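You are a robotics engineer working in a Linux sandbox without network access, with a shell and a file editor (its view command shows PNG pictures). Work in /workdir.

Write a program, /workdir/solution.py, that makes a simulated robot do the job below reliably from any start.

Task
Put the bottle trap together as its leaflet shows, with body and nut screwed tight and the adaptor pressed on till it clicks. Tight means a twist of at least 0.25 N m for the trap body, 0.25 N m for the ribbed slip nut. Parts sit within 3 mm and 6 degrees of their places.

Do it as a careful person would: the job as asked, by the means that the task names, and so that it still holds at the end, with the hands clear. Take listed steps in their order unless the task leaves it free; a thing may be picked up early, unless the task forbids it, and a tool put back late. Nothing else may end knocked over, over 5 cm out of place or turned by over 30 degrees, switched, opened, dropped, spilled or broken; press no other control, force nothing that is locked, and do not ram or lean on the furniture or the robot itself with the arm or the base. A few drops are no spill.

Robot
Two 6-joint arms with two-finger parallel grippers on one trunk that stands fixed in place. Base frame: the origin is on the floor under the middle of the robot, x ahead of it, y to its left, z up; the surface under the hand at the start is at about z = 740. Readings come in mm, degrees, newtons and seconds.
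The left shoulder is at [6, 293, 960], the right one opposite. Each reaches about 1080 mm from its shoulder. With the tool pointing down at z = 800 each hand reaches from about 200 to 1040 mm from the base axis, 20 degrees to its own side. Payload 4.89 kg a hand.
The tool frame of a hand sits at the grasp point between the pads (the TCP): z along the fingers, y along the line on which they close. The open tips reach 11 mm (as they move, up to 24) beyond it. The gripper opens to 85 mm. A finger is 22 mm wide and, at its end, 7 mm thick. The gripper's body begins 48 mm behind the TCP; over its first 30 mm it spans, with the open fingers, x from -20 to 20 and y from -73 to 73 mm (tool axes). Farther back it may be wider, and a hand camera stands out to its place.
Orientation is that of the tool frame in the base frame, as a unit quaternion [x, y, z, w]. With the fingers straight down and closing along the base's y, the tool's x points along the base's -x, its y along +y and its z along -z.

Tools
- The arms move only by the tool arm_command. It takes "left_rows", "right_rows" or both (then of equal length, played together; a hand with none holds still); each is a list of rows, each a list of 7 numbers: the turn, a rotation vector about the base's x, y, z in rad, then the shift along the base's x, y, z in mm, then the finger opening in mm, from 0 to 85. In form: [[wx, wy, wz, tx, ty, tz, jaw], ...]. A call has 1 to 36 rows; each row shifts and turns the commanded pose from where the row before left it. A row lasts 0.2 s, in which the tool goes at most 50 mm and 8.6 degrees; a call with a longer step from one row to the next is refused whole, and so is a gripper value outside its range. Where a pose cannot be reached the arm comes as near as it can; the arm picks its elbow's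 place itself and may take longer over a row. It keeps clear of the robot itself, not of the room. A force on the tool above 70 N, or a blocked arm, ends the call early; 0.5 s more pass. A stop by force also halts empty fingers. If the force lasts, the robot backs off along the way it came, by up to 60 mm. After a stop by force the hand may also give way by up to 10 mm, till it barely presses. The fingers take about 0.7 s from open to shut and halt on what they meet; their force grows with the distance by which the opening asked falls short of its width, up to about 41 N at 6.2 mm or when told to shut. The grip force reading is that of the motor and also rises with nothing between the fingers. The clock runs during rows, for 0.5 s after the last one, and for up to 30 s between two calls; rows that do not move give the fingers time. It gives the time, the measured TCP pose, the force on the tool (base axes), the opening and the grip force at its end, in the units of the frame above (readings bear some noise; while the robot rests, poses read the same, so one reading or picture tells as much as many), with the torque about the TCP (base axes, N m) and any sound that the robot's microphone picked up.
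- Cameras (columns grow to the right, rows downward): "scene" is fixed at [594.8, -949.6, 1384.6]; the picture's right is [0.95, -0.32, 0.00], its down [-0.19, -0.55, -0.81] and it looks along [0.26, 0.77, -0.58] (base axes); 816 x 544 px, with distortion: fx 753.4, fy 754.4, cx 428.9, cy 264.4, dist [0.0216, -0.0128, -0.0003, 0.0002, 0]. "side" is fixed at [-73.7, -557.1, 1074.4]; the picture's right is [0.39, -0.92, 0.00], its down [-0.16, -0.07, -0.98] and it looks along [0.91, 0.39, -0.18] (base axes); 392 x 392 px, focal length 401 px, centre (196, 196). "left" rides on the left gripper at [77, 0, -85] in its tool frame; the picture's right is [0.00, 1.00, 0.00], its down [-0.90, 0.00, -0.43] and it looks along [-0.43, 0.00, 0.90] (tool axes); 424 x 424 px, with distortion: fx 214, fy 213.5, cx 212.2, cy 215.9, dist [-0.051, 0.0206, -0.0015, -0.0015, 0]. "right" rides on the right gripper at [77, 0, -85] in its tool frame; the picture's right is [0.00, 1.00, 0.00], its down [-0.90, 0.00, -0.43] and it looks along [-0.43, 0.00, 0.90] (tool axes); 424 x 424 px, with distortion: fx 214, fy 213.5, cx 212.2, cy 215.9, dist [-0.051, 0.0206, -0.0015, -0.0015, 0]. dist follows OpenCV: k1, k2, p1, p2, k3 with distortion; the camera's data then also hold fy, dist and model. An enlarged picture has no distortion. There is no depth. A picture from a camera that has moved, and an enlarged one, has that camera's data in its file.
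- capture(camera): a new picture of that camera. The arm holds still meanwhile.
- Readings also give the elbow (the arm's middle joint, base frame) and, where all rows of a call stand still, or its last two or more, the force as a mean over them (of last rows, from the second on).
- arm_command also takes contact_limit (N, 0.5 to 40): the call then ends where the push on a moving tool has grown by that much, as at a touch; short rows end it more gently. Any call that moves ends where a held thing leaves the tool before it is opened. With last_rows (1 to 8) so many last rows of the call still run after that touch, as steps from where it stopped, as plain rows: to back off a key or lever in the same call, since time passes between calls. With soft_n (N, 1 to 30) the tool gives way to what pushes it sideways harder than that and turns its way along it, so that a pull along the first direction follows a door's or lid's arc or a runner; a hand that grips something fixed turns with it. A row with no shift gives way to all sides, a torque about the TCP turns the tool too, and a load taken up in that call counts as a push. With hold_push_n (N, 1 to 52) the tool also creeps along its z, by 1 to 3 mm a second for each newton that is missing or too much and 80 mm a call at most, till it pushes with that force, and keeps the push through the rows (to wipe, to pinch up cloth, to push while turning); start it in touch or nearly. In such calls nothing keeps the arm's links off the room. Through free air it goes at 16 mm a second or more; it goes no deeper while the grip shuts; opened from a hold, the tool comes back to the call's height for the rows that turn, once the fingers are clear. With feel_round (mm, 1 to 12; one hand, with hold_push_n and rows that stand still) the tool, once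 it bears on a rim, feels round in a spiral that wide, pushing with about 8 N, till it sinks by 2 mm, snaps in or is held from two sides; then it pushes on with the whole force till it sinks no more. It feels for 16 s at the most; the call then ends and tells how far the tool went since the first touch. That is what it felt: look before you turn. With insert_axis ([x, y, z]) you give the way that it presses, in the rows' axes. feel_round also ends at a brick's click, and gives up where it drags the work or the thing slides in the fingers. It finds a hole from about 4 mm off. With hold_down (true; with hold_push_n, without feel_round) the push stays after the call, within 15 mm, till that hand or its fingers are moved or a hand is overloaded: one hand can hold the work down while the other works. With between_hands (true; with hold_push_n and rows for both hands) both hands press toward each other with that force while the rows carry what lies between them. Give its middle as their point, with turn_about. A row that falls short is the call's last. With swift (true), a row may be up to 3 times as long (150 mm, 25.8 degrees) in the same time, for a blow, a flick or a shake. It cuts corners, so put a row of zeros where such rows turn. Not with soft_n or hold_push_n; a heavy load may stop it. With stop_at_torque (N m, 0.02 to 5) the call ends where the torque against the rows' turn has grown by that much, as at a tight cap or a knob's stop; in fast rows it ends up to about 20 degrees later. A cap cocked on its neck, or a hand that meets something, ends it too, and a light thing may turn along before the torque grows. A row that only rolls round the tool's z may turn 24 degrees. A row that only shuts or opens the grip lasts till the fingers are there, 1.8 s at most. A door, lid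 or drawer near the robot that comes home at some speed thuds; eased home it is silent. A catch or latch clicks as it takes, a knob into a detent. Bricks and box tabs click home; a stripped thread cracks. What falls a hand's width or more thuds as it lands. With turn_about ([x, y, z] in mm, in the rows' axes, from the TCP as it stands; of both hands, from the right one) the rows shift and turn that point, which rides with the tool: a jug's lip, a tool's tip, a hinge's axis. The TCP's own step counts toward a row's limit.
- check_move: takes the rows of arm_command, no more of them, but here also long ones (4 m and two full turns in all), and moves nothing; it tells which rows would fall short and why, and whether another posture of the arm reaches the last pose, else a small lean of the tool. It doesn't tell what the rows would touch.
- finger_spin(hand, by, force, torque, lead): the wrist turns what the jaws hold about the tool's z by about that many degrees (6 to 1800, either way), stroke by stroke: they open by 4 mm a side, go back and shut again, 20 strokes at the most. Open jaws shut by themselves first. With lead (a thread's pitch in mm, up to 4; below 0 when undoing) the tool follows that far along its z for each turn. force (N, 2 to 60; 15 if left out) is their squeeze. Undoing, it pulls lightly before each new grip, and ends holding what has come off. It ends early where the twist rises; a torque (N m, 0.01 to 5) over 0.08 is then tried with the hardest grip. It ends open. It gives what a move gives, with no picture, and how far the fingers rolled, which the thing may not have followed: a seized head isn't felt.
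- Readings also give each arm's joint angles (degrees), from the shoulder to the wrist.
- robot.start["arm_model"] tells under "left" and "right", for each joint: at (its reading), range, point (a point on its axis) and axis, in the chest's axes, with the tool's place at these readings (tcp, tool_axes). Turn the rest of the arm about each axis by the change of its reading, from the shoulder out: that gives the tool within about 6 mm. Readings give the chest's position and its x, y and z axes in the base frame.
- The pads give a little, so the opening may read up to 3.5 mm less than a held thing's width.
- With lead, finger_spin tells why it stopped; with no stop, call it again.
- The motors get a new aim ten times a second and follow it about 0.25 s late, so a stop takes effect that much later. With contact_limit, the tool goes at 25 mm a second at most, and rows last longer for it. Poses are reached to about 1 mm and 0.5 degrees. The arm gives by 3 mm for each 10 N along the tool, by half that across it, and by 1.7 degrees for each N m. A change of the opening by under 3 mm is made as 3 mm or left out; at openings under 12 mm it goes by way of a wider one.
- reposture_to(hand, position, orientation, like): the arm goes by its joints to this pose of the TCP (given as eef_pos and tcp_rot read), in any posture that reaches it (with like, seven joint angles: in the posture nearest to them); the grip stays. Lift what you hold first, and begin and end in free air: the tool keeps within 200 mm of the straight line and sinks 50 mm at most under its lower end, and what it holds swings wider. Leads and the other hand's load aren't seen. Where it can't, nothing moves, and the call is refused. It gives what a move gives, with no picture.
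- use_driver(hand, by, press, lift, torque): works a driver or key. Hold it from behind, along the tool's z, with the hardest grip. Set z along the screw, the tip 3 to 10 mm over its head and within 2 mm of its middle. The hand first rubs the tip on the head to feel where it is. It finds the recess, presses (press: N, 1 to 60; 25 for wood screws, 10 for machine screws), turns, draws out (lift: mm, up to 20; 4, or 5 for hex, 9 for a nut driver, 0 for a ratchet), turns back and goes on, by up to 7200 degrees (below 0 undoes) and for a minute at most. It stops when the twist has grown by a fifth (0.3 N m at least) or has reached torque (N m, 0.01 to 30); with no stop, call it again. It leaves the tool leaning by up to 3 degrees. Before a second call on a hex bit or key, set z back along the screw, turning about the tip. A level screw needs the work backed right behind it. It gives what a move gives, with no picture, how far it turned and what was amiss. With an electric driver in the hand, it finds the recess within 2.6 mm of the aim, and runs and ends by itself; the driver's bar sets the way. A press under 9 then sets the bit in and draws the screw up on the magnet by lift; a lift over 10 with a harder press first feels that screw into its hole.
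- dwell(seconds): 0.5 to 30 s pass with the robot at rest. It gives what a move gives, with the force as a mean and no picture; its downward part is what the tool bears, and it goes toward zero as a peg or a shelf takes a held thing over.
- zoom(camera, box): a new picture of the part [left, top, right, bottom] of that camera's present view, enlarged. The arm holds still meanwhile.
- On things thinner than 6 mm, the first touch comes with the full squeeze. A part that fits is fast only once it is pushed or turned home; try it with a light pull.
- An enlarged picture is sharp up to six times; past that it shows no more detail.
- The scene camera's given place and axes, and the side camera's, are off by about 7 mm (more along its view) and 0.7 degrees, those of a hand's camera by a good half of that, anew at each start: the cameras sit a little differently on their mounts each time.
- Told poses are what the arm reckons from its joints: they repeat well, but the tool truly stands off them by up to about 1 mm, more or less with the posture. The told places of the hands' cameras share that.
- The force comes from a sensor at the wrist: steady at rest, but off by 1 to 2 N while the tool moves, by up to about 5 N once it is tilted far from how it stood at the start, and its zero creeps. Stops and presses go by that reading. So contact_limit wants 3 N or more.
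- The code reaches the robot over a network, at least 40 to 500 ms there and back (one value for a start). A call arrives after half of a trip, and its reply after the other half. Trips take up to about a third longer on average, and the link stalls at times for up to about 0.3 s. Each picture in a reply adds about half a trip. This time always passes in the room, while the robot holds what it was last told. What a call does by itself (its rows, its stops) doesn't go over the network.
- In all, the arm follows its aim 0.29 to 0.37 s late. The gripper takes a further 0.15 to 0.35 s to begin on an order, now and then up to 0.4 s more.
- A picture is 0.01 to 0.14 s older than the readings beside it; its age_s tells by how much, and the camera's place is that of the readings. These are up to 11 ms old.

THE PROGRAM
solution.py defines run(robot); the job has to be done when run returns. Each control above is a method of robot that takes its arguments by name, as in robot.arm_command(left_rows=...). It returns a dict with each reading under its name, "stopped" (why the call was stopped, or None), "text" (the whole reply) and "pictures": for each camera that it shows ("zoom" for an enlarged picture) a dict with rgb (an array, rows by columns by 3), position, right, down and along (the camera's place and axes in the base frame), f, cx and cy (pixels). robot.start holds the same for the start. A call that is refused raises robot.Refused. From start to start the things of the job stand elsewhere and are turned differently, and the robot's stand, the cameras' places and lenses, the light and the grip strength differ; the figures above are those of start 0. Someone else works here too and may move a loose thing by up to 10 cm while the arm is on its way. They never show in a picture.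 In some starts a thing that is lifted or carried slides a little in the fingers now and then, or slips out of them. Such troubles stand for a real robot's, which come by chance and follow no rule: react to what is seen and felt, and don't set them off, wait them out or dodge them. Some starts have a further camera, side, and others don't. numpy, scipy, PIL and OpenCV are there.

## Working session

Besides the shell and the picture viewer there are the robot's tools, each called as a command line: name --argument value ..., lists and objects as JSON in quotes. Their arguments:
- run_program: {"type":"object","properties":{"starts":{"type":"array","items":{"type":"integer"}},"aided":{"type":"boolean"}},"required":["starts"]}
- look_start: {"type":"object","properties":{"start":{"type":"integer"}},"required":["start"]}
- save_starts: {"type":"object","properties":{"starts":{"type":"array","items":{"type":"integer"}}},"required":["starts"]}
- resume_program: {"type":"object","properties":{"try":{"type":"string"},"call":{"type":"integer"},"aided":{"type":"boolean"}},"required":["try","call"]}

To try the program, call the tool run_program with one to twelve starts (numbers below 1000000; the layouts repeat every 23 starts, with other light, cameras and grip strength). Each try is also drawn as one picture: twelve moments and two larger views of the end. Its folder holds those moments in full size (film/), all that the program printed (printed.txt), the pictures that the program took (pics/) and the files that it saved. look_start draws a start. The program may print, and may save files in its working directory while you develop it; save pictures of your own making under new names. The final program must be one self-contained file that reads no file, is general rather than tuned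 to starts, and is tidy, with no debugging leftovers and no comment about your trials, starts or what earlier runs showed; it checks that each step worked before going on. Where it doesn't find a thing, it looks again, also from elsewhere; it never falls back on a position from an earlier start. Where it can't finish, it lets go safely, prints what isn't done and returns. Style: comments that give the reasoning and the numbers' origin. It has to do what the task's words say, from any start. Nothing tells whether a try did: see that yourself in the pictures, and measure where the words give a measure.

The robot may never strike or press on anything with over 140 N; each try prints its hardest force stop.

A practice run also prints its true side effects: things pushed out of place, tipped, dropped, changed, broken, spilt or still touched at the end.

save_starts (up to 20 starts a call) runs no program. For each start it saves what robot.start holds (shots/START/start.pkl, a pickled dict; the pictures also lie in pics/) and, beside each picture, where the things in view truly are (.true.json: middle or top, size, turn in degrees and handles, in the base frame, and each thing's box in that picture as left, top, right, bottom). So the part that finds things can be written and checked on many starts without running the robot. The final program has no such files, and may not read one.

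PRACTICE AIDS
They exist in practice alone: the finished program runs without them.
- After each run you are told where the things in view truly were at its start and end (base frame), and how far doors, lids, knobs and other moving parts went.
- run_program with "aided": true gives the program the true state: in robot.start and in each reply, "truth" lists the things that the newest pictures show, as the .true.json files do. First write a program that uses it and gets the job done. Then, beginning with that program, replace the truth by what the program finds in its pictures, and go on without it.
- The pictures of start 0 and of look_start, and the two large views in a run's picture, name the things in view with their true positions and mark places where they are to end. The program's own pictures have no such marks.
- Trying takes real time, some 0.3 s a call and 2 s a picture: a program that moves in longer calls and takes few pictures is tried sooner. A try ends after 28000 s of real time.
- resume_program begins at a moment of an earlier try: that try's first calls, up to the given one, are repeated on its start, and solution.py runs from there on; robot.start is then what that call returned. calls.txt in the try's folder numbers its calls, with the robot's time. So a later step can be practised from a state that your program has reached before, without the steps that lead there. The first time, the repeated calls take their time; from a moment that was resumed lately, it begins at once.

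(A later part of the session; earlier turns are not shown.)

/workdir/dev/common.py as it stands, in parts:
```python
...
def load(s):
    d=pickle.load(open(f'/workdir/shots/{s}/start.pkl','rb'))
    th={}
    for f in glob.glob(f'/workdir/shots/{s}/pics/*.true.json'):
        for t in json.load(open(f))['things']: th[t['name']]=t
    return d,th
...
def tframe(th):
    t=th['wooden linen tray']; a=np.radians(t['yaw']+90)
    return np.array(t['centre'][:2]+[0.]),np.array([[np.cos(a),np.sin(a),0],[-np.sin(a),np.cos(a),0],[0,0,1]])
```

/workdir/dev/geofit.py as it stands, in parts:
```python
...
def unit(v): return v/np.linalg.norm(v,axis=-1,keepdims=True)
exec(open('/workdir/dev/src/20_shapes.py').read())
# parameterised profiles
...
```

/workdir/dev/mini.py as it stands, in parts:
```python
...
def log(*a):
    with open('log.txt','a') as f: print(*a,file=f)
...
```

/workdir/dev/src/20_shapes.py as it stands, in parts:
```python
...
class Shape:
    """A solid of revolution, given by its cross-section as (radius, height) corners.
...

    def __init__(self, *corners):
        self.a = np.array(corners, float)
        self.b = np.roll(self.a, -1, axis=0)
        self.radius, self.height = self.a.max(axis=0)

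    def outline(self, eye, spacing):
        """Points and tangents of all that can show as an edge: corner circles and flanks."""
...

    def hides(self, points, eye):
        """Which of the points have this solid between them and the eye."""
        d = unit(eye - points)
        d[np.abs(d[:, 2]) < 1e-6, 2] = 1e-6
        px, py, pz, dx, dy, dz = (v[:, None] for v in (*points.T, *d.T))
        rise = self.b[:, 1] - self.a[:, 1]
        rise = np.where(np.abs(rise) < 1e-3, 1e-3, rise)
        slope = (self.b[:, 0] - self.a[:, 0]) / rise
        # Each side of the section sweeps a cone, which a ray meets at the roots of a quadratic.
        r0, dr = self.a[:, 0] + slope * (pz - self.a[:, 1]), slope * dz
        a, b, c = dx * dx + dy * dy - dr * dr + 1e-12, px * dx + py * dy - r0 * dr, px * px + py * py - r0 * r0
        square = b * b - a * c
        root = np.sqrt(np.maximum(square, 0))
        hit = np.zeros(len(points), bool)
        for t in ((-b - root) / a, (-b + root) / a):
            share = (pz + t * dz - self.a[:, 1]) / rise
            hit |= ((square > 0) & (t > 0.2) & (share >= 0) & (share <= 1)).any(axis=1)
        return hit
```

```bash
cd /workdir/dev; python - <<'E'
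from geofit import *
np.set_printoptions(precision=2,suppress=True,linewidth=200)
V=pickle.load(open('V.pkl','rb'));St=pickle.load(open('St.pkl','rb'))
for v,s in zip(V,St):
    p=v[1]
    if 'tcp' in p:
        d=p['position']-p['tcp']-p['R']@[77,0,-85]
        print(v[0][:4],p['tcp'].round(),Rot.from_matrix(p['R']@np.diag([-1,1,-1])).as_euler('ZYX',degrees=True).round()[:2],d,p['R'].T@d,'fit',s[2]-v[2])
E
```

```text
adap [ 647. -338.  816.] [-0. -0.] [-1.26  0.32 -0.89] [1.26 0.31 0.89] fit [-0.38  0.41 -0.81]
adap [ 647. -338.  817.] [-70.  -0.] [-1.74 -0.14 -1.25] [ 0.47 -1.68  1.26] fit [-0.91 -0.39 -0.71]
adap [ 647. -338.  816.] [70.  0.] [-1.69  0.29 -1.43] [0.31 1.69 1.43] fit [-0.89  0.79 -0.99]
seal [ 727. -220.  800.] [0. 0.] [-1.34  0.28 -1.01] [1.34 0.29 1.01] fit [-1.17  0.05 -0.69]
seal [ 727. -220.  800.] [-70.   0.] [-1.37 -0.2  -1.  ] [ 0.27 -1.36  1.  ] fit [-1.39 -0.52 -0.54]
seal [ 727. -220.  800.] [70. -0.] [-1.22  0.23 -0.87] [0.21 1.23 0.87] fit [-1.27  0.56 -0.58]
nut [ 789. -172.  803.] [0. 0.] [-1.67  0.2  -0.75] [1.67 0.2  0.76] fit [-0.64  0.28 -0.37]
nut [ 788. -173.  803.] [-70.  -0.] [-1.76 -0.23 -0.96] [ 0.39 -1.72  0.97] fit [-1.07 -0.38 -0.49]
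nut [ 788. -172.  803.] [70.  0.] [-1.32  0.38 -0.8 ] [0.1  1.36 0.81] fit [-0.68  0.88 -0.38]
bowl [ 797. -413.  836.] [-0. -0.] [-1.53 -0.23 -0.85] [ 1.53 -0.23  0.84] fit [-0.8   0.3  -0.36]
bowl [ 797. -414.  836.] [-70.  -0.] [-1.26 -0.03 -0.85] [ 0.4  -1.2   0.85] fit [-1.03  0.13 -0.25]
bowl [ 797. -414.  836.] [-140.    0.] [-1.84  0.08 -0.94] [-1.36 -1.24  0.94] fit [-1.86  0.38 -0.14]
bowl [ 797. -416.  836.] [174.   0.] [-1.39  0.49 -1.13] [-1.43 -0.34  1.12] fit [-1.75  0.87 -0.24]
bowl [ 797. -416.  836.] [174.   0.] [-1.77 -0.17 -0.78] [-1.74  0.35  0.77] fit [-1.89  0.65 -0.21]
wash [ 796. -417.  880.] [174.   0.] [-1.57 -0.07 -0.98] [-1.55  0.23  0.98] fit [-1.41  0.   -0.72]
wash [ 834. -331.  850.] [-70.  -0.] [-1.5  -0.15 -0.8 ] [ 0.37 -1.45  0.82] fit [-0.98 -0.49 -0.44]
wash [ 835. -329.  850.] [70.  0.] [-1.59  0.39 -0.83] [0.18 1.63 0.83] fit [-0.89  0.55 -0.48]
tube [ 876. -376.  870.] [-0. -0.] [-1.09  0.18 -0.74] [1.1  0.18 0.73] fit [-1.08  0.89 -0.22]
tube [ 875. -376.  870.] [-70.  -0.] [-1.29 -0.02 -0.79] [ 0.43 -1.21  0.78] fit [-1.41  0.52 -0.31]
tube [ 876. -376.  870.] [70.  0.] [-1.47  0.48 -0.73] [0.05 1.54 0.73] fit [-1.43  1.18 -0.17]
body [ 880. -236.  860.] [-0.  0.] [-1.4   0.42 -0.9 ] [1.4  0.41 0.9 ] fit [-1.05 -0.02 -0.51]
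body [ 880. -236.  860.] [-70.   0.] [-1.5   0.15 -0.96] [ 0.65 -1.36  0.97] fit [-1.43 -0.51 -0.43]
body [ 880. -236.  860.] [70.  0.] [-1.33  0.16 -1.06] [0.3  1.31 1.06] fit [-1.29  0.47 -0.51]
adap [ 626. -206.  900.] [-28. -27.] [-1.31  0.01 -0.65] [ 1.33 -0.59  0.07] fit [-0.67  0.27 -0.3 ]
nut [ 628. -202.  898.] [-28. -27.] [-1.21 -0.09 -0.85] [ 1.31 -0.62  0.31] fit [-0.11  0.29 -0.21]
body [ 700. -171.  855.] [-28. -27.] [-1.27  0.29 -0.83] [ 1.5  -0.32  0.18] fit [-0.26 -0.25 -0.5 ]
bowl [ 660. -400.  854.] [ -5. -42.] [-0.98 -0.03 -0.28] [ 0.91 -0.12 -0.44] fit [-0.59  0.59 -0.12]
tube [ 740. -301.  855.] [-30. -42.] [-1.22 -0.15 -0.75] [ 1.23 -0.74 -0.1 ] fit [ 0.08  0.12 -0.18]
siev [ 584. -282.  850.] [-70.   0.] [-1.47  0.12 -0.83] [ 0.61 -1.34  0.83] fit [-1.26  0.05 -0.55]
siev [ 583. -281.  850.] [70.  0.] [-1.72  0.38 -0.5 ] [0.24 1.74 0.51] fit [-1.42  1.03 -0.21]
siev [ 584. -283.  850.] [0. 0.] [-1.57  0.09 -0.85] [1.57 0.1  0.86] fit [-0.96  0.34 -0.5 ]
```

```bash
cd /workdir/dev; python - <<'E'
from geofit import *
np.set_printoptions(precision=2,suppress=True,linewidth=200)
V=pickle.load(open('V.pkl','rb'));St=pickle.load(open('St.pkl','rb'))
Rm=np.array([[0,1,0],[-.9028,0,-.4301],[-.4301,0,.9028]]).T
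O=[]
for v,s in zip(V,St):
    p=v[1]
    if 'tcp' in p:
        q=s[1];Rq=np.array([q['right'],q['down'],q['along']]).T;H=s[0][:,1].max()*.8
        O.append((v[0],Rq.T@(s[2]+[0,0,H]-q['position']),p,v[2],H))
names=sorted({o[0] for o in O})
for mode in ('pic','tcp','mix'):
    def res(x):
        r=[]
        for n,X,p,c,H in O:
            Rc=np.array([p['right'],p['down'],p['along']]).T
            if mode=='pic': P=p['position']
            elif mode=='tcp': Rc=p['R']@Rm;P=p['tcp']+p['R']@[77,0,-85]
            else: P=p['tcp']+Rc@Rm.T@[77,0,-85]
            i=names.index(n)
            r.append(P+Rc@(x[:3]+Rot.from_rotvec(x[3:6]/200).apply(X))-[0,0,H]-c-[x[7+2*i],x[8+2*i],x[6]])
        return np.ravel(r)
    f=least_squares(res,np.zeros(7+16));print(mode,f.x[:7],f.x[7:].reshape(-1,2).mean(0),res(f.x).reshape(-1,3).std(0))
    print(res(f.x).reshape(-1,3).T.round(1))
E
```

```text
pic [ 0.1   4.39  3.13  1.07 -1.21 -0.22  0.84] [-1.33  0.35] [0.17 0.13 0.19]
[[ 0.2  0.1  0.  -0.1  0.   0.1 -0.2 -0.2  0.1  0.   0.2 -0.   0.1 -0.  -0.  -0.1  0.1 -0.1 -0.1 -0.2 -0.1 -0.1 -0.1 -0.3  0.3  0.3 -0.4  0.4  0.1 -0.1  0. ]
 [ 0.1 -0.2 -0.1  0.  -0.1  0.   0.  -0.2  0.  -0.2  0.1  0.1  0.2 -0.   0.1 -0.2  0.2  0.1  0.2 -0.1 -0.  -0.  -0.1  0.2  0.1  0.1 -0.  -0.2  0.1  0.  -0.1]
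 [-0.4 -0.3 -0.5 -0.2 -0.1 -0.1  0.1 -0.   0.1  0.1  0.2  0.3  0.2  0.2 -0.1  0.  -0.   0.2  0.1  0.3 -0.1  0.  -0.   0.2 -0.1  0.  -0.  -0.  -0.1  0.2 -0.1]]
tcp [ 0.23  4.35  3.53  1.02 -1.36 -0.26  1.37] [0.25 0.26] [0.22 0.1  0.12]
[[ 0.2  0.1  0.1 -0.1 -0.   0.1  0.  -0.1 -0.1  0.2  0.2  0.1  0.1 -0.  -0.2 -0.   0.3 -0.3 -0.1 -0.2 -0.1 -0.3 -0.  -0.4  0.2  0.4 -0.5  0.5 -0.2  0.   0.1]
 [-0.   0.  -0.2  0.  -0.1  0.1 -0.   0.  -0.1  0.1  0.   0.  -0.2  0.   0.1 -0.  -0.   0.   0.2 -0.1 -0.1 -0.   0.   0.2  0.1  0.1 -0.1 -0.2 -0.2  0.2 -0. ]
 [-0.3 -0.1 -0.1 -0.1 -0.  -0.  -0.   0.  -0.   0.1  0.1  0.3  0.3  0.1 -0.1 -0.1 -0.1  0.   0.   0.2 -0.1 -0.   0.1 -0.   0.1 -0.  -0.1  0.1 -0.2 -0.  -0.1]]
mix [ 0.13  4.32  3.6   1.02 -1.22 -0.11  1.3 ] [0.23 0.24] [0.21 0.1  0.13]
[[ 0.1  0.1  0.1 -0.  -0.   0.1  0.  -0.1 -0.1  0.2  0.1  0.1  0.   0.  -0.2 -0.   0.2 -0.3 -0.1 -0.1 -0.1 -0.2 -0.1 -0.4  0.2  0.4 -0.5  0.6 -0.1  0.   0.1]
 [-0.  -0.  -0.2 -0.  -0.   0.  -0.1  0.  -0.1  0.1  0.   0.  -0.2  0.1  0.1 -0.1 -0.   0.1  0.2 -0.1 -0.1 -0.   0.1  0.2  0.1 -0.  -0.1 -0.1 -0.1  0.1 -0. ]
 [-0.3 -0.1 -0.1 -0.1 -0.  -0.  -0.   0.  -0.   0.1  0.1  0.3  0.3  0.1 -0.1 -0.1 -0.1  0.   0.   0.2 -0.1 -0.   0.1  0.   0.1  0.1 -0.3  0.1 -0.2 -0.  -0.1]]
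```

```bash
cd /workdir/dev
cat > src/00_head.py <<'E'
"""Put the bottle trap together as its leaflet shows.

Lengths are in mm, forces in N, twists in N m; angles are in degrees unless they are
rotation vectors.
"""

import cv2
import numpy as np
from scipy.optimize import least_squares
from scipy.spatial.transform import Rotation

TABLE = 740.0
UP = np.array([0.0, 0.0, 1.0])


class Setback(Exception):
    """A step went wrong in a way that a fresh look and another attempt may mend."""


# ---------------------------------------------------------------------------
# Geometry
# ---------------------------------------------------------------------------

def length(v):
    return np.linalg.norm(v, axis=-1)


def unit(v):
    return v / (length(v)[..., None] + 1e-12)


def heading(v):
    return np.degrees(np.arctan2(v[1], v[0]))


def angle(a, b):
    return np.degrees(np.arctan2(length(np.cross(a, b)), np.dot(a, b)))


def rotation(vector):
    return cv2.Rodrigues(np.array(vector, float))[0]


def about(axis, degrees):
    return rotation(np.radians(degrees) * np.eye(3)["xyz".index(axis)])


def swing(a, b):
    """The least rotation that takes direction a to direction b."""
    axis = np.cross(a, b)
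    if length(axis) < 1e-9:
        axis = np.cross(a, np.eye(3)[np.abs(a).argmin()])
    return rotation(np.radians(angle(a, b)) * unit(axis))


def grid(*ticks):
    return np.stack(np.meshgrid(*ticks, indexing="ij"), axis=-1).reshape(-1, len(ticks)).astype(float)


def span(half, step):
    return step * np.arange(-int(half / step), int(half / step) + 1)


class Frame:
    """A rigid placement, with origin p and the axes as the columns of R."""

    def __init__(self, p=(0, 0, 0), R=np.eye(3)):
        self.p, self.R = np.array(p, float), R
        self.x, self.y, self.z = R.T

    def out(self, points):
        return np.asarray(points) @ self.R.T + self.p

    def into(self, points):
        return (np.asarray(points) - self.p) @ self.R

    def inverse(self):
        return Frame(-self.p @ self.R, self.R.T)

    def __matmul__(self, other):
        return Frame(self.out(other.p), self.R @ other.R)

    def __add__(self, shift):
        return Frame(self.p + shift, self.R)

    def at(self, height):
        return self.p + height * self.z

    @property
    def tilt(self):
        return angle(self.z, UP)
E
python - <<'E'
s=open('/workdir/dev/src/20_shapes.py').read()
s=s.replace('''    def __init__(self, *corners):
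        self.a = np.array(corners, float)
''','''    def __init__(self, colour, *corners):
        self.colour = colour
        self.a = np.array(corners, float)
''')
s=s.replace('''    def hides(self, points, eye):''','''    def skin(self, spacing, least=0.0):
        """Points spread over the surface; with least, only on faces that wide and off their edges."""
        points = []
        for a, b in zip(self.a, self.b):
            count = int(np.ceil(length(b - a) / spacing)) * (length(b - a) >= least)
            for r, z in a + (np.arange(count)[:, None] + 0.5 * (least > 0)) / max(count, 1) * (b - a):
                t = np.linspace(0, 2 * np.pi, int(2 * np.pi * r / spacing) + 1, endpoint=False)
                points.append(np.stack([r * np.cos(t), r * np.sin(t), z + 0 * t], axis=1))
        return np.vstack(points)

    def hides(self, points, eye):''')
s+='''

class Solid:
    """A part, or several parts joined: shapes, each with its placement."""

    def __init__(self, name, *pieces):
        self.name = name
        self.pieces = [piece if isinstance(piece, tuple) else (piece, Frame()) for piece in pieces]
        self.radius = self.pieces[0][0].radius
        skin = np.vstack([place.out(shape.skin(3.0)) for shape, place in self.pieces])
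        self.height = skin[:, 2].max()
        self.reach = length(skin[:, :2]).max()
        self.round = self.reach < self.radius + 5
        self.skin = skin[np.unique(np.round(skin / 7.0), axis=0, return_index=True)[1]]

    def hides(self, points, eye):
        return np.any([shape.hides(place.into(points), place.into(eye)) for shape, place in self.pieces], axis=0)

    def edges(self, frame, eye, spacing):
        """Points and tangents of the edges that show to an eye, with the solid placed at frame."""
        eye = frame.into(eye)
        lines = [(place, *shape.outline(place.into(eye), spacing)) for shape, place in self.pieces]
        points = np.vstack([place.out(p) for place, p, _ in lines])
        tangents = np.vstack([t @ place.R.T for place, _, t in lines])
        shown = ~self.hides(points, eye)
        return frame.out(points[shown]), tangents[shown] @ frame.R.T


# Cross-sections measured in enlarged pictures of the parts, to about 0.2 mm.
BOWL = Solid("bowl", Shape(
    "white", (0, 0), (26, 0.5), (26, 30.3), (30, 30.3), (30, 33.8), (26, 33.8), (26, 55.2),
    (25.2, 56), (23.7, 56), (22.9, 55.2), (22.9, 4), (0, 4)))
SIEVE = Solid("sieve", Shape(
    "green", (0, 0), (22.1, 0), (22.1, 17.4), (19.3, 17.4), (19.3, 3.4), (5, 3.4), (5, 57),
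    (8.5, 57), (8.5, 69), (7.5, 70), (0, 70)))
SEAL = Solid("seal", Shape(
    "black", (30, 0.5), (30, 6.2), (29.2, 7), (27.4, 7), (26.4, 6), (26.4, 0.8)))
BODY = Solid("body", Shape(
    "white", (26.5, 0), (30.3, 0), (30, 60), (27, 63), (20, 63), (20, 79.2), (19.2, 80),
    (17.7, 80), (16.5, 78.8), (16.5, 58), (13, 58), (13, 54.3), (26.5, 54.3)),
    (Shape("grey", (13, 26), (16, 26), (16, 48), (18.5, 48), (18.5, 58), (13, 58)),
     Frame((0, 0, 41), about("y", 90))))
TUBE = Solid("tube", Shape(
    "grey", (13.4, 0), (16, 0), (16, 67.8), (16, 72.8), (16, 89), (15, 90), (13.4, 90)))
WASHER = Solid("washer", Shape(
    "blue", (19.8, 0.5), (19.8, 6.2), (19, 7), (17.4, 7), (16.35, 6), (16.35, 0.7)))
NUT = Solid("nut", Shape(
    "white", (20.5, 1), (24.8, 0.5), (24.8, 21.5), (23.3, 23), (16.5, 23), (16.5, 20), (20.5, 20)))
ADAPTOR = Solid("adaptor", Shape(
    "black", (16.8, 0.6), (20.25, 0.6), (20.25, 16), (24.7, 18.7), (24.7, 35.6), (24.3, 36),
    (20.8, 36), (20.8, 20.4), (13.6, 20.4), (13.6, 16.3), (16.3, 16.3)))
PARTS = [BOWL, SIEVE, SEAL, BODY, TUBE, WASHER, NUT, ADAPTOR]  # in the leaflet's order
'''
open('/workdir/dev/shapes_old.py','w').write(open('/workdir/dev/src/20_shapes.py').read())
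open('/workdir/dev/src/20_shapes.py','w').write(s)
E
sed -i "s#src/20_shapes.py#shapes_old.py#" geofit.py
cat > src/30_vision.py <<'E'


# ---------------------------------------------------------------------------
# Seeing
# ---------------------------------------------------------------------------

class Picture:
    """An undistorted picture with the camera's placement and a test for what blocks its view."""

    def __init__(self, data, camera=None, blocked=None):
        self.camera = camera or Frame(data["position"], np.column_stack([data["right"], data["down"], data["along"]]))
        self.blocked = blocked or (lambda points: np.zeros(len(points), bool))
        self.f, self.centre = float(data["f"]), np.array([data["cx"], data["cy"]], float)
        rgb = np.asarray(data["rgb"], np.float32)
        if data.get("dist") is not None:
            lens, ideal = (np.array([[self.f, 0, self.centre[0]], [0, fy, self.centre[1]], [0, 0, 1]])
                           for fy in (data.get("fy", self.f), self.f))
            maps = cv2.initUndistortRectifyMap(
                lens, np.array(data["dist"], float), None, ideal, rgb.shape[1::-1], cv2.CV_32FC1)
            rgb = cv2.remap(rgb, *maps, cv2.INTER_CUBIC, borderMode=cv2.BORDER_REPLICATE)
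        # Logarithms make an edge in shadow count as much as one in full light; the 20 grey
        # levels keep the grain of dark places down.
        self.log = np.log(rgb.clip(0) + 20)
        self.size = np.array(rgb.shape[1::-1])
        self.slopes = {}

    def pixels(self, points):
        seen = self.camera.into(points)
        return self.centre + self.f * seen[..., :2] / np.maximum(seen[..., 2:], 1.0)

    def shows(self, points):
        pixels = self.pixels(points)
        return ((pixels > 1) & (pixels < self.size - 2)).all(axis=1) & ~self.blocked(points)

    def scale(self, point):
        """Pixels per mm at a point."""
        return self.f / max(self.camera.into(point)[2], 40.0)

    def slope(self, blur):
        """The change to the right and downward per blur radius, for each colour."""
        blur = 1.25 ** round(np.log(max(blur, 0.8)) / np.log(1.25))
        if blur not in self.slopes:
            smooth = cv2.GaussianBlur(self.log, (0, 0), blur)
            dx, dy = (cv2.Sobel(smooth, -1, *order, scale=blur / 8) for order in ((1, 0), (0, 1)))
            xx, xy, yy = (dx * dx).sum(axis=2), (dx * dy).sum(axis=2), (dy * dy).sum(axis=2)
            size = np.sqrt(xx + yy) + 1e-9
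            grain = float(np.percentile(size[::3, ::3], 35))
            # The direction as a doubled angle, so that it is alike for light on dark and dark on light.
            direction = (xx - yy + 2j * xy) / (size * (size + 0.04 + 2 * grain))
            direction[[0, -1], :] = direction[:, [0, -1]] = 0
            self.slopes[blur] = dx, dy, direction.astype(np.complex64), grain
        return self.slopes[blur]

    def trace(self, solid, frame, spacing):
        """A placed solid's edge points, with their pixels and their normals in the picture."""
        points, tangents = solid.edges(frame, self.camera.p, spacing)
        pixels = self.pixels(points)
        along = unit(self.pixels(points + 0.01 * tangents) - pixels)
        return points, pixels, along[:, ::-1] * [-1, 1]


def sample(image, pixels):
    pixels = np.atleast_3d(pixels).reshape(len(pixels), -1, 2).astype(np.float32)
    return cv2.remap(image, pixels, None, cv2.INTER_CUBIC, borderMode=cv2.BORDER_REPLICATE)


def in_sight(picture, points, others):
    """Which points the picture shows, past the hand and past other placed solids."""
    shown = picture.shows(points)
    for solid, frame in others:
        middle = frame.at(solid.height / 2) - picture.camera.p
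        near = shown & (length(np.cross(unit(points - picture.camera.p), middle)) < np.hypot(solid.reach, solid.height / 2))
        if near.any():
            shown[near] = ~solid.hides(frame.into(points[near]), frame.into(picture.camera.p))
    return shown


def resemblance(picture, solid, R, places, step):
    """How well the picture's edges follow the solid's, turned by R, at each of many places."""
    scores = np.zeros(len(places))
    # Within a tile of a third of its distance the solid shows much the same edges.
    tile = length(places.mean(axis=0) - picture.camera.p) / 3
    tiles = np.round((places - places.mean(axis=0)) / tile) @ [1, 100, 10000]
    for members in (np.flatnonzero(tiles == key) for key in np.unique(tiles)):
        middle = Frame(places[members].mean(axis=0), R)
        if not picture.shows(places[members][::max(1, len(members) // 40)] + solid.height / 2 * middle.z).any():
            continue
        points, _, normals = picture.trace(solid, middle, 6.0)
        direction = picture.slope(0.5 * step * picture.scale(points.mean(axis=0)))[2]
        shifts = ((places[members] - middle.p) @ picture.camera.R).astype(np.float32)
        x, y, z = (a[:, None] + b for a, b in zip(shifts.T, picture.camera.into(points).astype(np.float32).T))
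        zoom = np.float32(picture.f) / np.maximum(z, 1)
        column, row = ((v * zoom + np.float32(c + 0.5)).astype(np.int32).clip(0, int(n) - 1)
                       for v, c, n in zip((x, y), picture.centre, picture.size))
        expected = ((normals[:, 0] - 1j * normals[:, 1]) ** 2).astype(np.complex64)
        scores[members] = (direction.ravel()[row * int(picture.size[0]) + column] * expected).real.mean(axis=1)
    return scores


def candidates(picture, solid, turns, places, step, count):
    """The likeliest placements among the given turns and places, well apart from each other."""
    scores = np.array([resemblance(picture, solid, turn.R, places + turn.p, step) for turn in turns])
    best, scores = scores.argmax(axis=0), scores.max(axis=0)
    found = []
    while len(found) < count and scores.max() > 0.05:
        k = scores.argmax()
        found.append(turns[best[k]] + places[k])
        scores[length(places - places[k]) < 4 * step] = 0
    return found


class Sighting:
    """A solid's placement, refined from a guess till its edges lie on the picture's.

    play says how far it may be from the guess: three shifts and three turns, in its own
    axes and about the point of its axis at the height pivot.
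    """

    def __init__(self, picture, solid, guess, play, others=(), pivot=0.0, reaches=(3.0, 1.2, 0.5)):
        self.picture, self.solid, self.frame, self.others = picture, solid, guess, others
        self.support = self.shown = 0.0
        stiffness = np.diag(1 / np.r_[play[:3], np.radians(play[3:])] ** 2)
        moved = np.zeros(6)
        for reach in reaches:
            points, pixels, normals = picture.trace(solid, self.frame, 2.5)
            shown = in_sight(picture, points, others)
            self.shown = shown.mean()
            if shown.sum() < 20:
                self.support = 0.0
                return
            points, pixels, normals = points[shown], pixels[shown], normals[shown]
            centre = self.frame.at(pivot)
            scale = picture.scale(points.mean(axis=0))
            motions = [*self.frame.R.T, *(np.cross(axis, points - centre) for axis in self.frame.R.T)]
            effect = np.stack([((picture.pixels(points + 1e-4 * m) - pixels) * normals).sum(axis=1) / 1e-4
                               for m in motions], axis=1)
            # Edges count as matched within the model's error, the pixels' and that of working linearly.
            tolerance = np.hypot(0.45, scale * (0.1 + 0.1 * reach))
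            change = self.best_change(pixels, normals, effect, max(reach * scale, 1.5), tolerance, stiffness, moved)
            moved += change
            R = self.frame.R @ rotation(change[3:])
            self.frame = Frame(centre + self.frame.R @ change[:3] - pivot * R[:, 2], R)

    def nearest_edges(self, pixels, normals, offsets, blur):
        """For each offset along each normal: where the nearest edge is, and how clear (0 to 1)."""
        dx, dy, _, grain = self.picture.slope(blur)
        dx, dy = (sample(d, pixels[:, None] + offsets[:, None] * normals[:, None]) for d in (dx, dy))
        nx, ny = normals[:, None, :1], normals[:, None, 1:]
        across, along = length(dx * nx + dy * ny), length(dy * nx - dx * ny)
        before, after = np.roll(across, 1, axis=1), np.roll(across, -1, axis=1)
        peak = (across > before) & (across >= after) & (across > 2 * along) & (across > 2 * grain)
        peak[:, [0, -1]] = False
        place = offsets + 0.5 * (offsets[1] - offsets[0]) * (after - before) / (2 * across - before - after + 1e-9)
        place = np.where(peak, place, 1e3)
        index = np.arange(len(offsets))
        left = np.maximum.accumulate(np.where(peak, index, 0), axis=1)
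        right = np.minimum.accumulate(np.where(peak, index, index[-1])[:, ::-1], axis=1)[:, ::-1]
        rows = np.arange(len(pixels))[:, None]
        nearest = np.where(np.abs(place[rows, left] - offsets) < np.abs(place[rows, right] - offsets), left, right)
        clear = across ** 2 / (across ** 2 + (3 * grain + 0.003) ** 2)
        return place[rows, nearest], clear[rows, nearest]

    def best_change(self, pixels, normals, effect, reach, tolerance, stiffness, moved):
        """Chamfers put like edges 1 mm apart, so the match is run from many seeds and the best kept."""
        step = max(0.5, tolerance / 3)
        offsets = span(1.5 * reach + 2, step)
        edge, clear = self.nearest_edges(pixels, normals, offsets, 0.8 * tolerance)
        rows = np.arange(len(pixels))
        scatter = np.linalg.inv(effect.T @ effect * 12 / (len(pixels) * reach ** 2) + stiffness)
        changes = SEEDS @ np.linalg.cholesky(scatter).T
        # Neighbouring points share their errors: about ten count as one measurement.
        worth = 0.1 / tolerance ** 2
        products = (effect[:, :, None] * effect[:, None, :]).reshape(-1, 36)
        for width in tolerance * np.array([3, 2, 2, 1.5, 1, 1, 1]):
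            shifts = changes @ effect.T
            bins = np.rint((shifts - offsets[0]) / step).astype(int).clip(0, len(offsets) - 1)
            match = 1 / (1 + ((edge[rows, bins] - shifts) / width) ** 2)
            weights = worth * clear[rows, bins] * match ** 2
            normal = (weights @ products).reshape(-1, 6, 6)
            pull = (weights * edge[rows, bins]) @ effect - stiffness @ moved
            changes = np.linalg.solve(normal + stiffness, pull[..., None])[..., 0]
        support = (clear[rows, bins] * match).sum(axis=1)
        best = np.argmax(0.1 * support - ((changes + moved) ** 2 @ stiffness).sum(axis=1))
        self.support = support[best] / len(pixels)
        self.certainty = normal[best]
        return changes[best]

    def colours(self):
        """The median log colour of the first shape's faces, and that of the table round the solid."""
        shape, place = self.solid.pieces[0]
        ring = Shape(None, (self.solid.radius + 5, 0), (self.solid.radius + 15, 0)).skin(5.0, 1.0)
        result = []
        for points in (self.frame.out(place.out(shape.skin(3.0, 1.5))), ring + [*self.frame.p[:2], TABLE]):
            shown = in_sight(self.picture, points, [(self.solid, self.frame), *self.others])
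            if not shown.any():
                return np.zeros(3), np.zeros(3)
            result.append(np.median(sample(self.picture.log, self.picture.pixels(points[shown]))[:, 0], axis=0))
        return result


SEEDS = np.vstack([np.zeros(6), np.random.default_rng(0).normal(size=(80, 6))])
E
cat > src/40_room.py <<'E'


# ---------------------------------------------------------------------------
# The workplace
# ---------------------------------------------------------------------------

# Measured from the middle of the red mat, with x toward the leaflet and y toward the wall.
MAT_HALF = np.array([184.0, 166.0])
TABLE_FROM, TABLE_TO = np.array([-221.0, -186.0]), np.array([244.0, 234.0])
WALL_Y = 246.0
LEAFLET_FOOT, LEAFLET_TOP = np.array([244.0, 0.0, 0.0]), np.array([398.0, 0.0, 255.0])


def find_mat(pictures):
    """The mat's frame and how well it shows, from its red edge against the green table."""
    cell = 4.0
    xs, ys = np.arange(150, 1300, cell), np.arange(-850, 850, cell)
    points = grid(xs, ys, [TABLE])
    slopes = np.zeros((len(xs), len(ys), 2), np.float32)
    for picture in pictures:
        redness = sample(cv2.GaussianBlur(picture.log, (0, 0), 1.0) @ np.float32([1, -2, 1]),
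                         picture.pixels(points).reshape(len(xs), len(ys), 2))
        slope = np.stack(np.gradient(cv2.GaussianBlur(redness, (0, 0), 1.5)), axis=2)
        # The edge gives about 0.1 a cell; stronger colours must not count for more.
        slopes += slope / (length(slope)[..., None] + 0.05) * picture.shows(points).reshape(len(xs), -1, 1)
    ticks = span(length(MAT_HALF) + 10, cell)
    best = (-np.inf, None)
    for yaw in range(-90, 90):
        R = about("z", yaw)
        inside = (MAT_HALF - np.abs(grid(ticks, ticks) @ R[:2, :2])).min(axis=1).reshape(len(ticks), -1)
        pattern = np.stack(np.gradient(np.clip(inside / cell + 0.5, 0, 1)), axis=2).astype(np.float32)
        scores = cv2.matchTemplate(slopes, pattern / length(pattern).sum(), cv2.TM_CCORR)
        i, j = np.unravel_index(scores.argmax(), scores.shape)
        mat = Frame((xs[i] - ticks[0], ys[j] - ticks[0], TABLE), R)
        # The wall and the leaflet are on the two sides that face away from the robot.
        if (mat.into(np.zeros(3))[:2] < 0).all() and scores[i, j] > best[0]:
            best = (scores[i, j], mat)
    return best
E
cat > lib.py <<'E'
import glob,sys,time,pickle,os
os.environ['OPENBLAS_NUM_THREADS']='1'
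from common import load,loadpic,tframe
for _f in sorted(glob.glob('/workdir/dev/src/*.py')): exec(compile(open(_f).read(),_f,'exec'))
np.set_printoptions(precision=2,suppress=True,linewidth=200)
BY={p.name:p for p in PARTS}
def truths(th):
    o={}
    for k,t in th.items():
        n=k.split()[-1]
        if n in BY:
            f=Frame(t['centre'][:2]+[TABLE],about('z',t['yaw']))
            o[BY[n]]=f+(-14.2*f.x if n=='body' else 0)
    return o
def overlay(pic,items,W=600,crop=True,sp=2):
    im=(np.exp(pic.log)-20).clip(0,255)[:,:,::-1]
    qs=[]
    for s,f in items:
        P,q,n=pic.trace(s,f,sp);qs.append((q,in_sight(pic,P,[x for x in items if x[0] is not s])))
    if crop and qs: a=np.vstack([q for q,_ in qs]);lo=a.min(0)-10;hi=a.max(0)+10
    else: lo=np.zeros(2);hi=pic.size
    k=W/(hi-lo).max();m=(lo+hi)/2
    im=cv2.warpAffine(im,np.array([[k,0,W/2-k*m[0]],[0,k,W/2-k*m[1]]]),(W,W),flags=cv2.INTER_CUBIC).clip(0,255)
    im=(255*(im/255.)**.65).astype(np.uint8)
    for q,ok in qs:
        for (u,v),o in zip(((q-m)*k+W/2).clip(-99,W+99),ok): cv2.circle(im,(int(u*16),int(v*16)),10,(0,255,255) if o else (0,0,255),-1,cv2.LINE_AA,4)
    return im
def sheet(ims,cols,out='/workdir/dev/m1.png'):
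    ims=list(ims)
    while len(ims)%cols: ims.append(ims[0]*0)
    cv2.imwrite(out,np.vstack([np.hstack(ims[k:k+cols]) for k in range(0,len(ims),cols)]))
E
cat > t_mat.py <<'E'
from lib import *
for s in range(40):
    d,th=load(s)
    if 'wooden linen tray' not in th: continue
    o,R=tframe(th);c=o+R.T@[-36,316,0];t=time.time();line=''
    for cams in (['scene'],['scene','left','right'],['left' if c[1]>0 else 'right']):
        sc,m=find_mat([Picture(d['pictures'][k]) for k in cams])
        line+=' | %.2f %4.0f %4.0f %3.0f'%(sc,*(m.p-c)[:2],heading(m.x)-heading(R[0]))
    print(s,line,end='\n' if s%2 else '      ')
print(time.time()-t)
E
python t_mat.py
```

```text
0  | 0.60  -13   -5   0 | 1.07   -9    3  -1 | 0.37    3    7   0      1  | 0.54   21   20   0 | 1.01   17   16   0 | 0.49    1    0   0
2  | 0.58    5    0   0 | 1.26    1    4   0 | 0.48   -3    4   0      3  | 0.52  -31    2   0 | 0.74   -7   14  -1 | 0.45   -3   10   0
4  | 0.52    5    5   1 | 1.36    1    9   0 | 0.49    1    9   0      5  | 0.50  -24   11   1 | 1.00   -8    3  -1 | 0.49   -4   -5   0
6  | 0.56   -4   15   0 | 1.40   -4   15   0 | 0.49    0   11   0      7  | 0.59    7    7   0 | 1.22    3    7   0 | 0.49   -1   11   0
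8  | 0.60    1   12   0 | 1.36   -3    8   0 | 0.51   -7    4   1      9  | 0.60   -8   -6   0 | 1.21   -8    2   0 | 0.43  -12    6   0
10  | 0.53   -8  -25   0 | 0.96    0    3   1 | 0.48    0    7   1      11  | 0.51   16   -5  -1 | 0.90   -4   11   0 | 0.47   -4    7   0
12  | 0.54  -19    1   0 | 1.25  -11    9   0 | 0.41  -11    9   0      13  | 0.55   -2   12   0 | 1.24   -6    8   0 | 0.43   -6    8   1
14  | 0.53   -6   -8   0 | 1.24   -6    0   0 | 0.48   -6    4   0      15  | 0.47   29    5   0 | 0.93    1    5  -1 | 0.48   -7    5  -1
16  | 0.58    0   -6   0 | 1.12    0   -2   0 | 0.34   -8   -2   0      17  | 0.58  -14   -4   0 | 1.29  -10   -4   0 | 0.45  -14    0   0
18  | 0.58    1   19   0 | 1.38   -3   15   0 | 0.45    1   19   0      20  | 0.54   -4    7   1 | 1.31   -4    7   0 | 0.49   -4    3   0      21  | 0.50    4   15   0 | 1.23    4   11   0 | 0.47    4   11   0
22  | 0.55   20    8   0 | 1.01   12    4   1 | 0.48    4    0   0      23  | 0.61   -9   11  -1 | 1.52   -5    7   0 | 0.51   -1    3   0
24  | 0.61    9   16   0 | 1.21    1   12   0 | 0.49   -7    8   0      25  | 0.55   -7  -12   1 | 1.12    1    4   0 | 0.48    1   12   0
26  | 0.52   -7   26   0 | 1.30   -7   18   0 | 0.49   -3   10   1      27  | 0.48  -19   -7   1 | 1.07   -3    5   0 | 0.40    1    9   0
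28  | 0.40   16   11   0 | 1.28    8    7   0 | 0.49    4    7   0      29  | 0.63   12   -5  -1 | 1.16    4   -1  -1 | 0.48   -8   -1   0
30  | 0.53    7   -1  -1 | 1.18    3    3  -1 | 0.47   -5    3   0      31  | 0.58  -15   12   0 | 1.34   -7    4   0 | 0.50   -3    0   0
32  | 0.58   16  -14   0 | 0.85   -8   -6   0 | 0.45   -8    2   0      33  | 0.59    0   -1   1 | 1.29    0   -1   1 | 0.45   -4    3   1
34  | 0.60   -8   -9   0 | 1.22   -4   -1   0 | 0.50    0    3  -1      35  | 0.56   -3   -3   0 | 1.33   -3    1   0 | 0.39   -7    1   0
36  | 0.55  -10    0   0 | 1.42   -6    0   0 | 0.47   -2    0   1      37  | 0.55    2    0   0 | 1.29   -2    0   0 | 0.49   -6    8   0
38  | 0.51    9  -15   0 | 0.86   -7    5  -1 | 0.34  -11    5   0      39  | 0.45   -8    2   0 | 1.24   -4    2   0 | 0.46   -4    6   0
3.004551649093628
```

```bash
cd /workdir/dev; python - <<'E'
s=open('src/40_room.py').read()
s=s.replace("[-221.0, -186.0]), np.array([244.0, 234.0])","[-215.0, -188.0]), np.array([250.0, 232.0])").replace("WALL_Y = 246.0","WALL_Y = 244.0").replace("[244.0, 0.0, 0.0]), np.array([398.0, 0.0, 255.0])","[250.0, 0.0, 0.0]), np.array([404.0, 0.0, 255.0])")
open('src/40_room.py','w').write(s)
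E
cat > t_det.py <<'E'
from lib import *
from multiprocessing import Pool
cv2.setNumThreads(1)
def job(s):
    d,th=load(s);out=[]
    if 'wooden linen tray' not in th: return out
    o,R=tframe(th);c=o+R.T@[-42,318,740];T=truths(th)
    for cam in ('scene','left' if c[1]>0 else 'right'):
        pic=Picture(d['pictures'][cam]);sc,m=find_mat([pic]);off=m.p-c
        places=m.out(grid(np.arange(-215,250,2.),np.arange(-188,232,2.),[0]))
        for p in PARTS:
            t=time.time();C=candidates(pic,p if p.round else Solid('b',p.pieces[0]),[Frame()],places,2.,8);t1=time.time()-t
            for k,f in enumerate(C):
                g=Sighting(pic,p if p.round else Solid('b',p.pieces[0]),f,np.array([5,5,5,.7,.7,1]),reaches=(2,1))
                out.append((s,cam,p.name,k,length((g.frame.p-off-T[p].p)[:2]) if p in T else 999,resemblance(pic,p,np.eye(3),f.p[None],2.)[0],g.support,g.shown,*np.ravel(g.colours()),t1,time.time()-t,g.frame.p))
    return out
if __name__=='__main__':
    with Pool(2) as P: O=sum(P.map(job,range(40)),[])
    pickle.dump(O,open('det.pkl','wb'))
E
cat > t_det2.py <<'E'
from lib import *
O=pickle.load(open('det.pkl','rb'))
for hand in (0,1):
  for p in BY:
    o=[x for x in O if x[2]==p and (x[1]!='scene')==hand];G={}
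    for x in o: G.setdefault(x[0],[]).append(x)
    tr=[max([x for x in g if x[4]<14],key=lambda x:x[6],default=None) for g in G.values()]
    miss=[s for s,t in zip(G,tr) if t is None];T=np.array([t[3:16] for t in tr if t]);F=np.array([max([x for x in g if x[4]>=14],key=lambda x:x[6])[3:16] for g in G.values()])
    q=lambda a:np.percentile(a,[0,10,50,90,100])
    print(hand,p,'miss',miss,'rank',T[:,0].max(),'res',q(T[:,2]),q(F[:,2])[2:],'sup',q(T[:,3]),q(F[:,3])[2:],'t %.2f'%T[:,11].mean())
    c=T[:,5:8];d=c-T[:,8:11];print('      B-R',q(c[:,2]-c[:,0]),'G',q(c[:,1]-(c[:,0]+c[:,2])/2),'rel',q(d.mean(1)))
E
time python t_det.py; python t_det2.py
```

```text
0 bowl miss [] rank 2.0 res [0.34 0.58 0.65 0.68 0.71] [0.48 0.55 0.6 ] sup [0.31 0.45 0.52 0.55 0.58] [0.28 0.33 0.35] t 0.20
      B-R [-0.3  -0.26 -0.21 -0.15 -0.09] G [-0.02 -0.    0.02  0.04  0.05] rel [0.04 0.09 0.16 0.26 0.31]
0 sieve miss [] rank 1.0 res [0.28 0.38 0.55 0.6  0.64] [0.29 0.34 0.37] sup [0.32 0.34 0.43 0.5  0.52] [0.27 0.32 0.36] t 0.07
      B-R [-0.15 -0.13 -0.06  0.04  0.07] G [0.3  0.34 0.39 0.43 0.46] rel [-0.69 -0.56 -0.49 -0.41 -0.35]
0 seal miss [28] rank 4.0 res [0.52 0.69 0.78 0.8  0.83] [0.59 0.65 0.73] sup [0.38 0.43 0.51 0.55 0.58] [0.4  0.42 0.44] t 0.08
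      B-R [-0.47 -0.4  -0.3  -0.19 -0.12] G [-0.07 -0.05 -0.02  0.07  0.13] rel [-1.07 -0.95 -0.77 -0.66 -0.47]
0 body miss [27] rank 6.0 res [0.24 0.32 0.47 0.53 0.59] [0.31 0.39 0.43] sup [0.3  0.39 0.5  0.54 0.58] [0.26 0.31 0.38] t 0.10
      B-R [-0.29 -0.26 -0.21 -0.14 -0.08] G [-0.01  0.    0.02  0.04  0.05] rel [0.14 0.29 0.38 0.46 0.7 ]
0 tube miss [] rank 6.0 res [0.32 0.47 0.6  0.65 0.67] [0.39 0.43 0.47] sup [0.36 0.46 0.52 0.58 0.62] [0.32 0.34 0.4 ] t 0.07
      B-R [-0.27 -0.24 -0.18 -0.11 -0.04] G [-0.03 -0.02  0.    0.03  0.04] rel [-0.3  -0.21 -0.13  0.01  0.31]
0 washer miss [5, 10] rank 7.0 res [0.46 0.64 0.73 0.75 0.77] [0.61 0.71 0.73] sup [0.34 0.42 0.44 0.51 0.57] [0.4  0.44 0.45] t 0.06
      B-R [-0.08  0.04  0.21  0.58  0.81] G [-0.23 -0.21 -0.11 -0.04  0.06] rel [-0.6  -0.51 -0.36 -0.23 -0.19]
0 nut miss [] rank 7.0 res [0.4  0.49 0.7  0.75 0.82] [0.48 0.56 0.62] sup [0.41 0.48 0.57 0.61 0.64] [0.39 0.42 0.45] t 0.06
      B-R [-0.3  -0.25 -0.2  -0.13 -0.05] G [-0.02 -0.    0.01  0.04  0.1 ] rel [0.24 0.29 0.36 0.41 0.46]
0 adaptor miss [5, 21] rank 7.0 res [0.35 0.46 0.63 0.69 0.72] [0.49 0.54 0.66] sup [0.29 0.41 0.44 0.53 0.55] [0.39 0.41 0.43] t 0.08
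      B-R [-0.27 -0.24 -0.19 -0.1  -0.08] G [-0.03 -0.02 -0.    0.02  0.04] rel [-0.92 -0.86 -0.8  -0.73 -0.33]
1 bowl miss [1, 2, 3, 7, 9, 22, 23, 24, 25, 30, 31, 34] rank 7.0 res [0.34 0.43 0.57 0.64 0.64] [0.42 0.48 0.51] sup [0.29 0.37 0.46 0.51 0.52] [0.31 0.34 0.37] t 0.10
      B-R [-0.34 -0.28 -0.21 -0.15  0.05] G [-0.    0.    0.01  0.04  0.08] rel [0.02 0.11 0.19 0.28 0.34]
1 sieve miss [0, 5, 20, 28] rank 5.0 res [0.24 0.29 0.44 0.52 0.55] [0.26 0.32 0.38] sup [0.26 0.27 0.36 0.46 0.49] [0.25 0.29 0.3 ] t 0.05
      B-R [-0.24 -0.14 -0.07 -0.01  0.15] G [0.09 0.33 0.39 0.44 0.45] rel [-0.66 -0.57 -0.45 -0.38 -0.32]
1 seal miss [1, 6, 8, 11, 12, 15, 18, 21, 29, 33, 35] rank 6.0 res [0.39 0.53 0.66 0.75 0.8 ] [0.58 0.67 0.69] sup [0.37 0.46 0.57 0.6  0.62] [0.46 0.51 0.55] t 0.07
      B-R [-0.5  -0.47 -0.41 -0.28 -0.16] G [-0.09 -0.06 -0.02  0.01  0.16] rel [-0.95 -0.73 -0.6  -0.47 -0.42]
1 body miss [5, 10, 12, 15, 16, 21, 32, 35, 38] rank 7.0 res [0.24 0.33 0.42 0.47 0.51] [0.34 0.4  0.44] sup [0.25 0.32 0.38 0.44 0.45] [0.31 0.35 0.38] t 0.08
      B-R [-0.27 -0.25 -0.2  -0.13 -0.08] G [-0.01 -0.    0.02  0.05  0.07] rel [-0.21  0.2   0.39  0.64  1.03]
1 tube miss [0, 1, 12, 13, 22, 23, 28, 35, 39] rank 7.0 res [0.31 0.39 0.49 0.55 0.57] [0.38 0.43 0.48] sup [0.31 0.31 0.41 0.47 0.52] [0.34 0.4  0.42] t 0.05
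      B-R [-0.34 -0.28 -0.23 -0.15 -0.11] G [-0.03 -0.02 -0.01  0.02  0.04] rel [-0.48 -0.33 -0.12 -0.03  0.07]
1 washer miss [3, 4, 5, 6, 9, 10, 11, 12, 17, 26, 27, 28, 29, 32, 35] rank 7.0 res [0.44 0.46 0.58 0.62 0.66] [0.62 0.71 0.77] sup [0.2  0.43 0.5  0.55 0.6 ] [0.45 0.51 0.55] t 0.05
      B-R [-0.28 -0.01  0.13  0.25  0.3 ] G [-0.21 -0.18 -0.15 -0.06  0.02] rel [-0.35 -0.33 -0.27 -0.18 -0.08]
1 nut miss [2, 3, 6, 12, 16, 24, 25, 26, 29, 30, 31, 33, 34, 35, 38] rank 6.0 res [0.41 0.45 0.64 0.71 0.77] [0.52 0.6  0.66] sup [0.28 0.36 0.51 0.62 0.64] [0.41 0.48 0.54] t 0.05
      B-R [-0.3  -0.26 -0.19 -0.14 -0.08] G [-0.02  0.    0.02  0.04  0.08] rel [-0.05  0.24  0.37  0.42  0.47]
1 adaptor miss [0, 5, 7, 8, 21, 22, 28, 35, 38] rank 6.0 res [0.31 0.38 0.55 0.62 0.65] [0.42 0.51 0.54] sup [0.21 0.32 0.39 0.45 0.49] [0.35 0.4  0.42] t 0.06
      B-R [-0.33 -0.29 -0.2  -0.13 -0.07] G [-0.03 -0.02 -0.    0.03  0.03] rel [-0.96 -0.89 -0.81 -0.71 -0.56]
real	1m39.710s
user	3m3.404s
sys	0m9.298s
```

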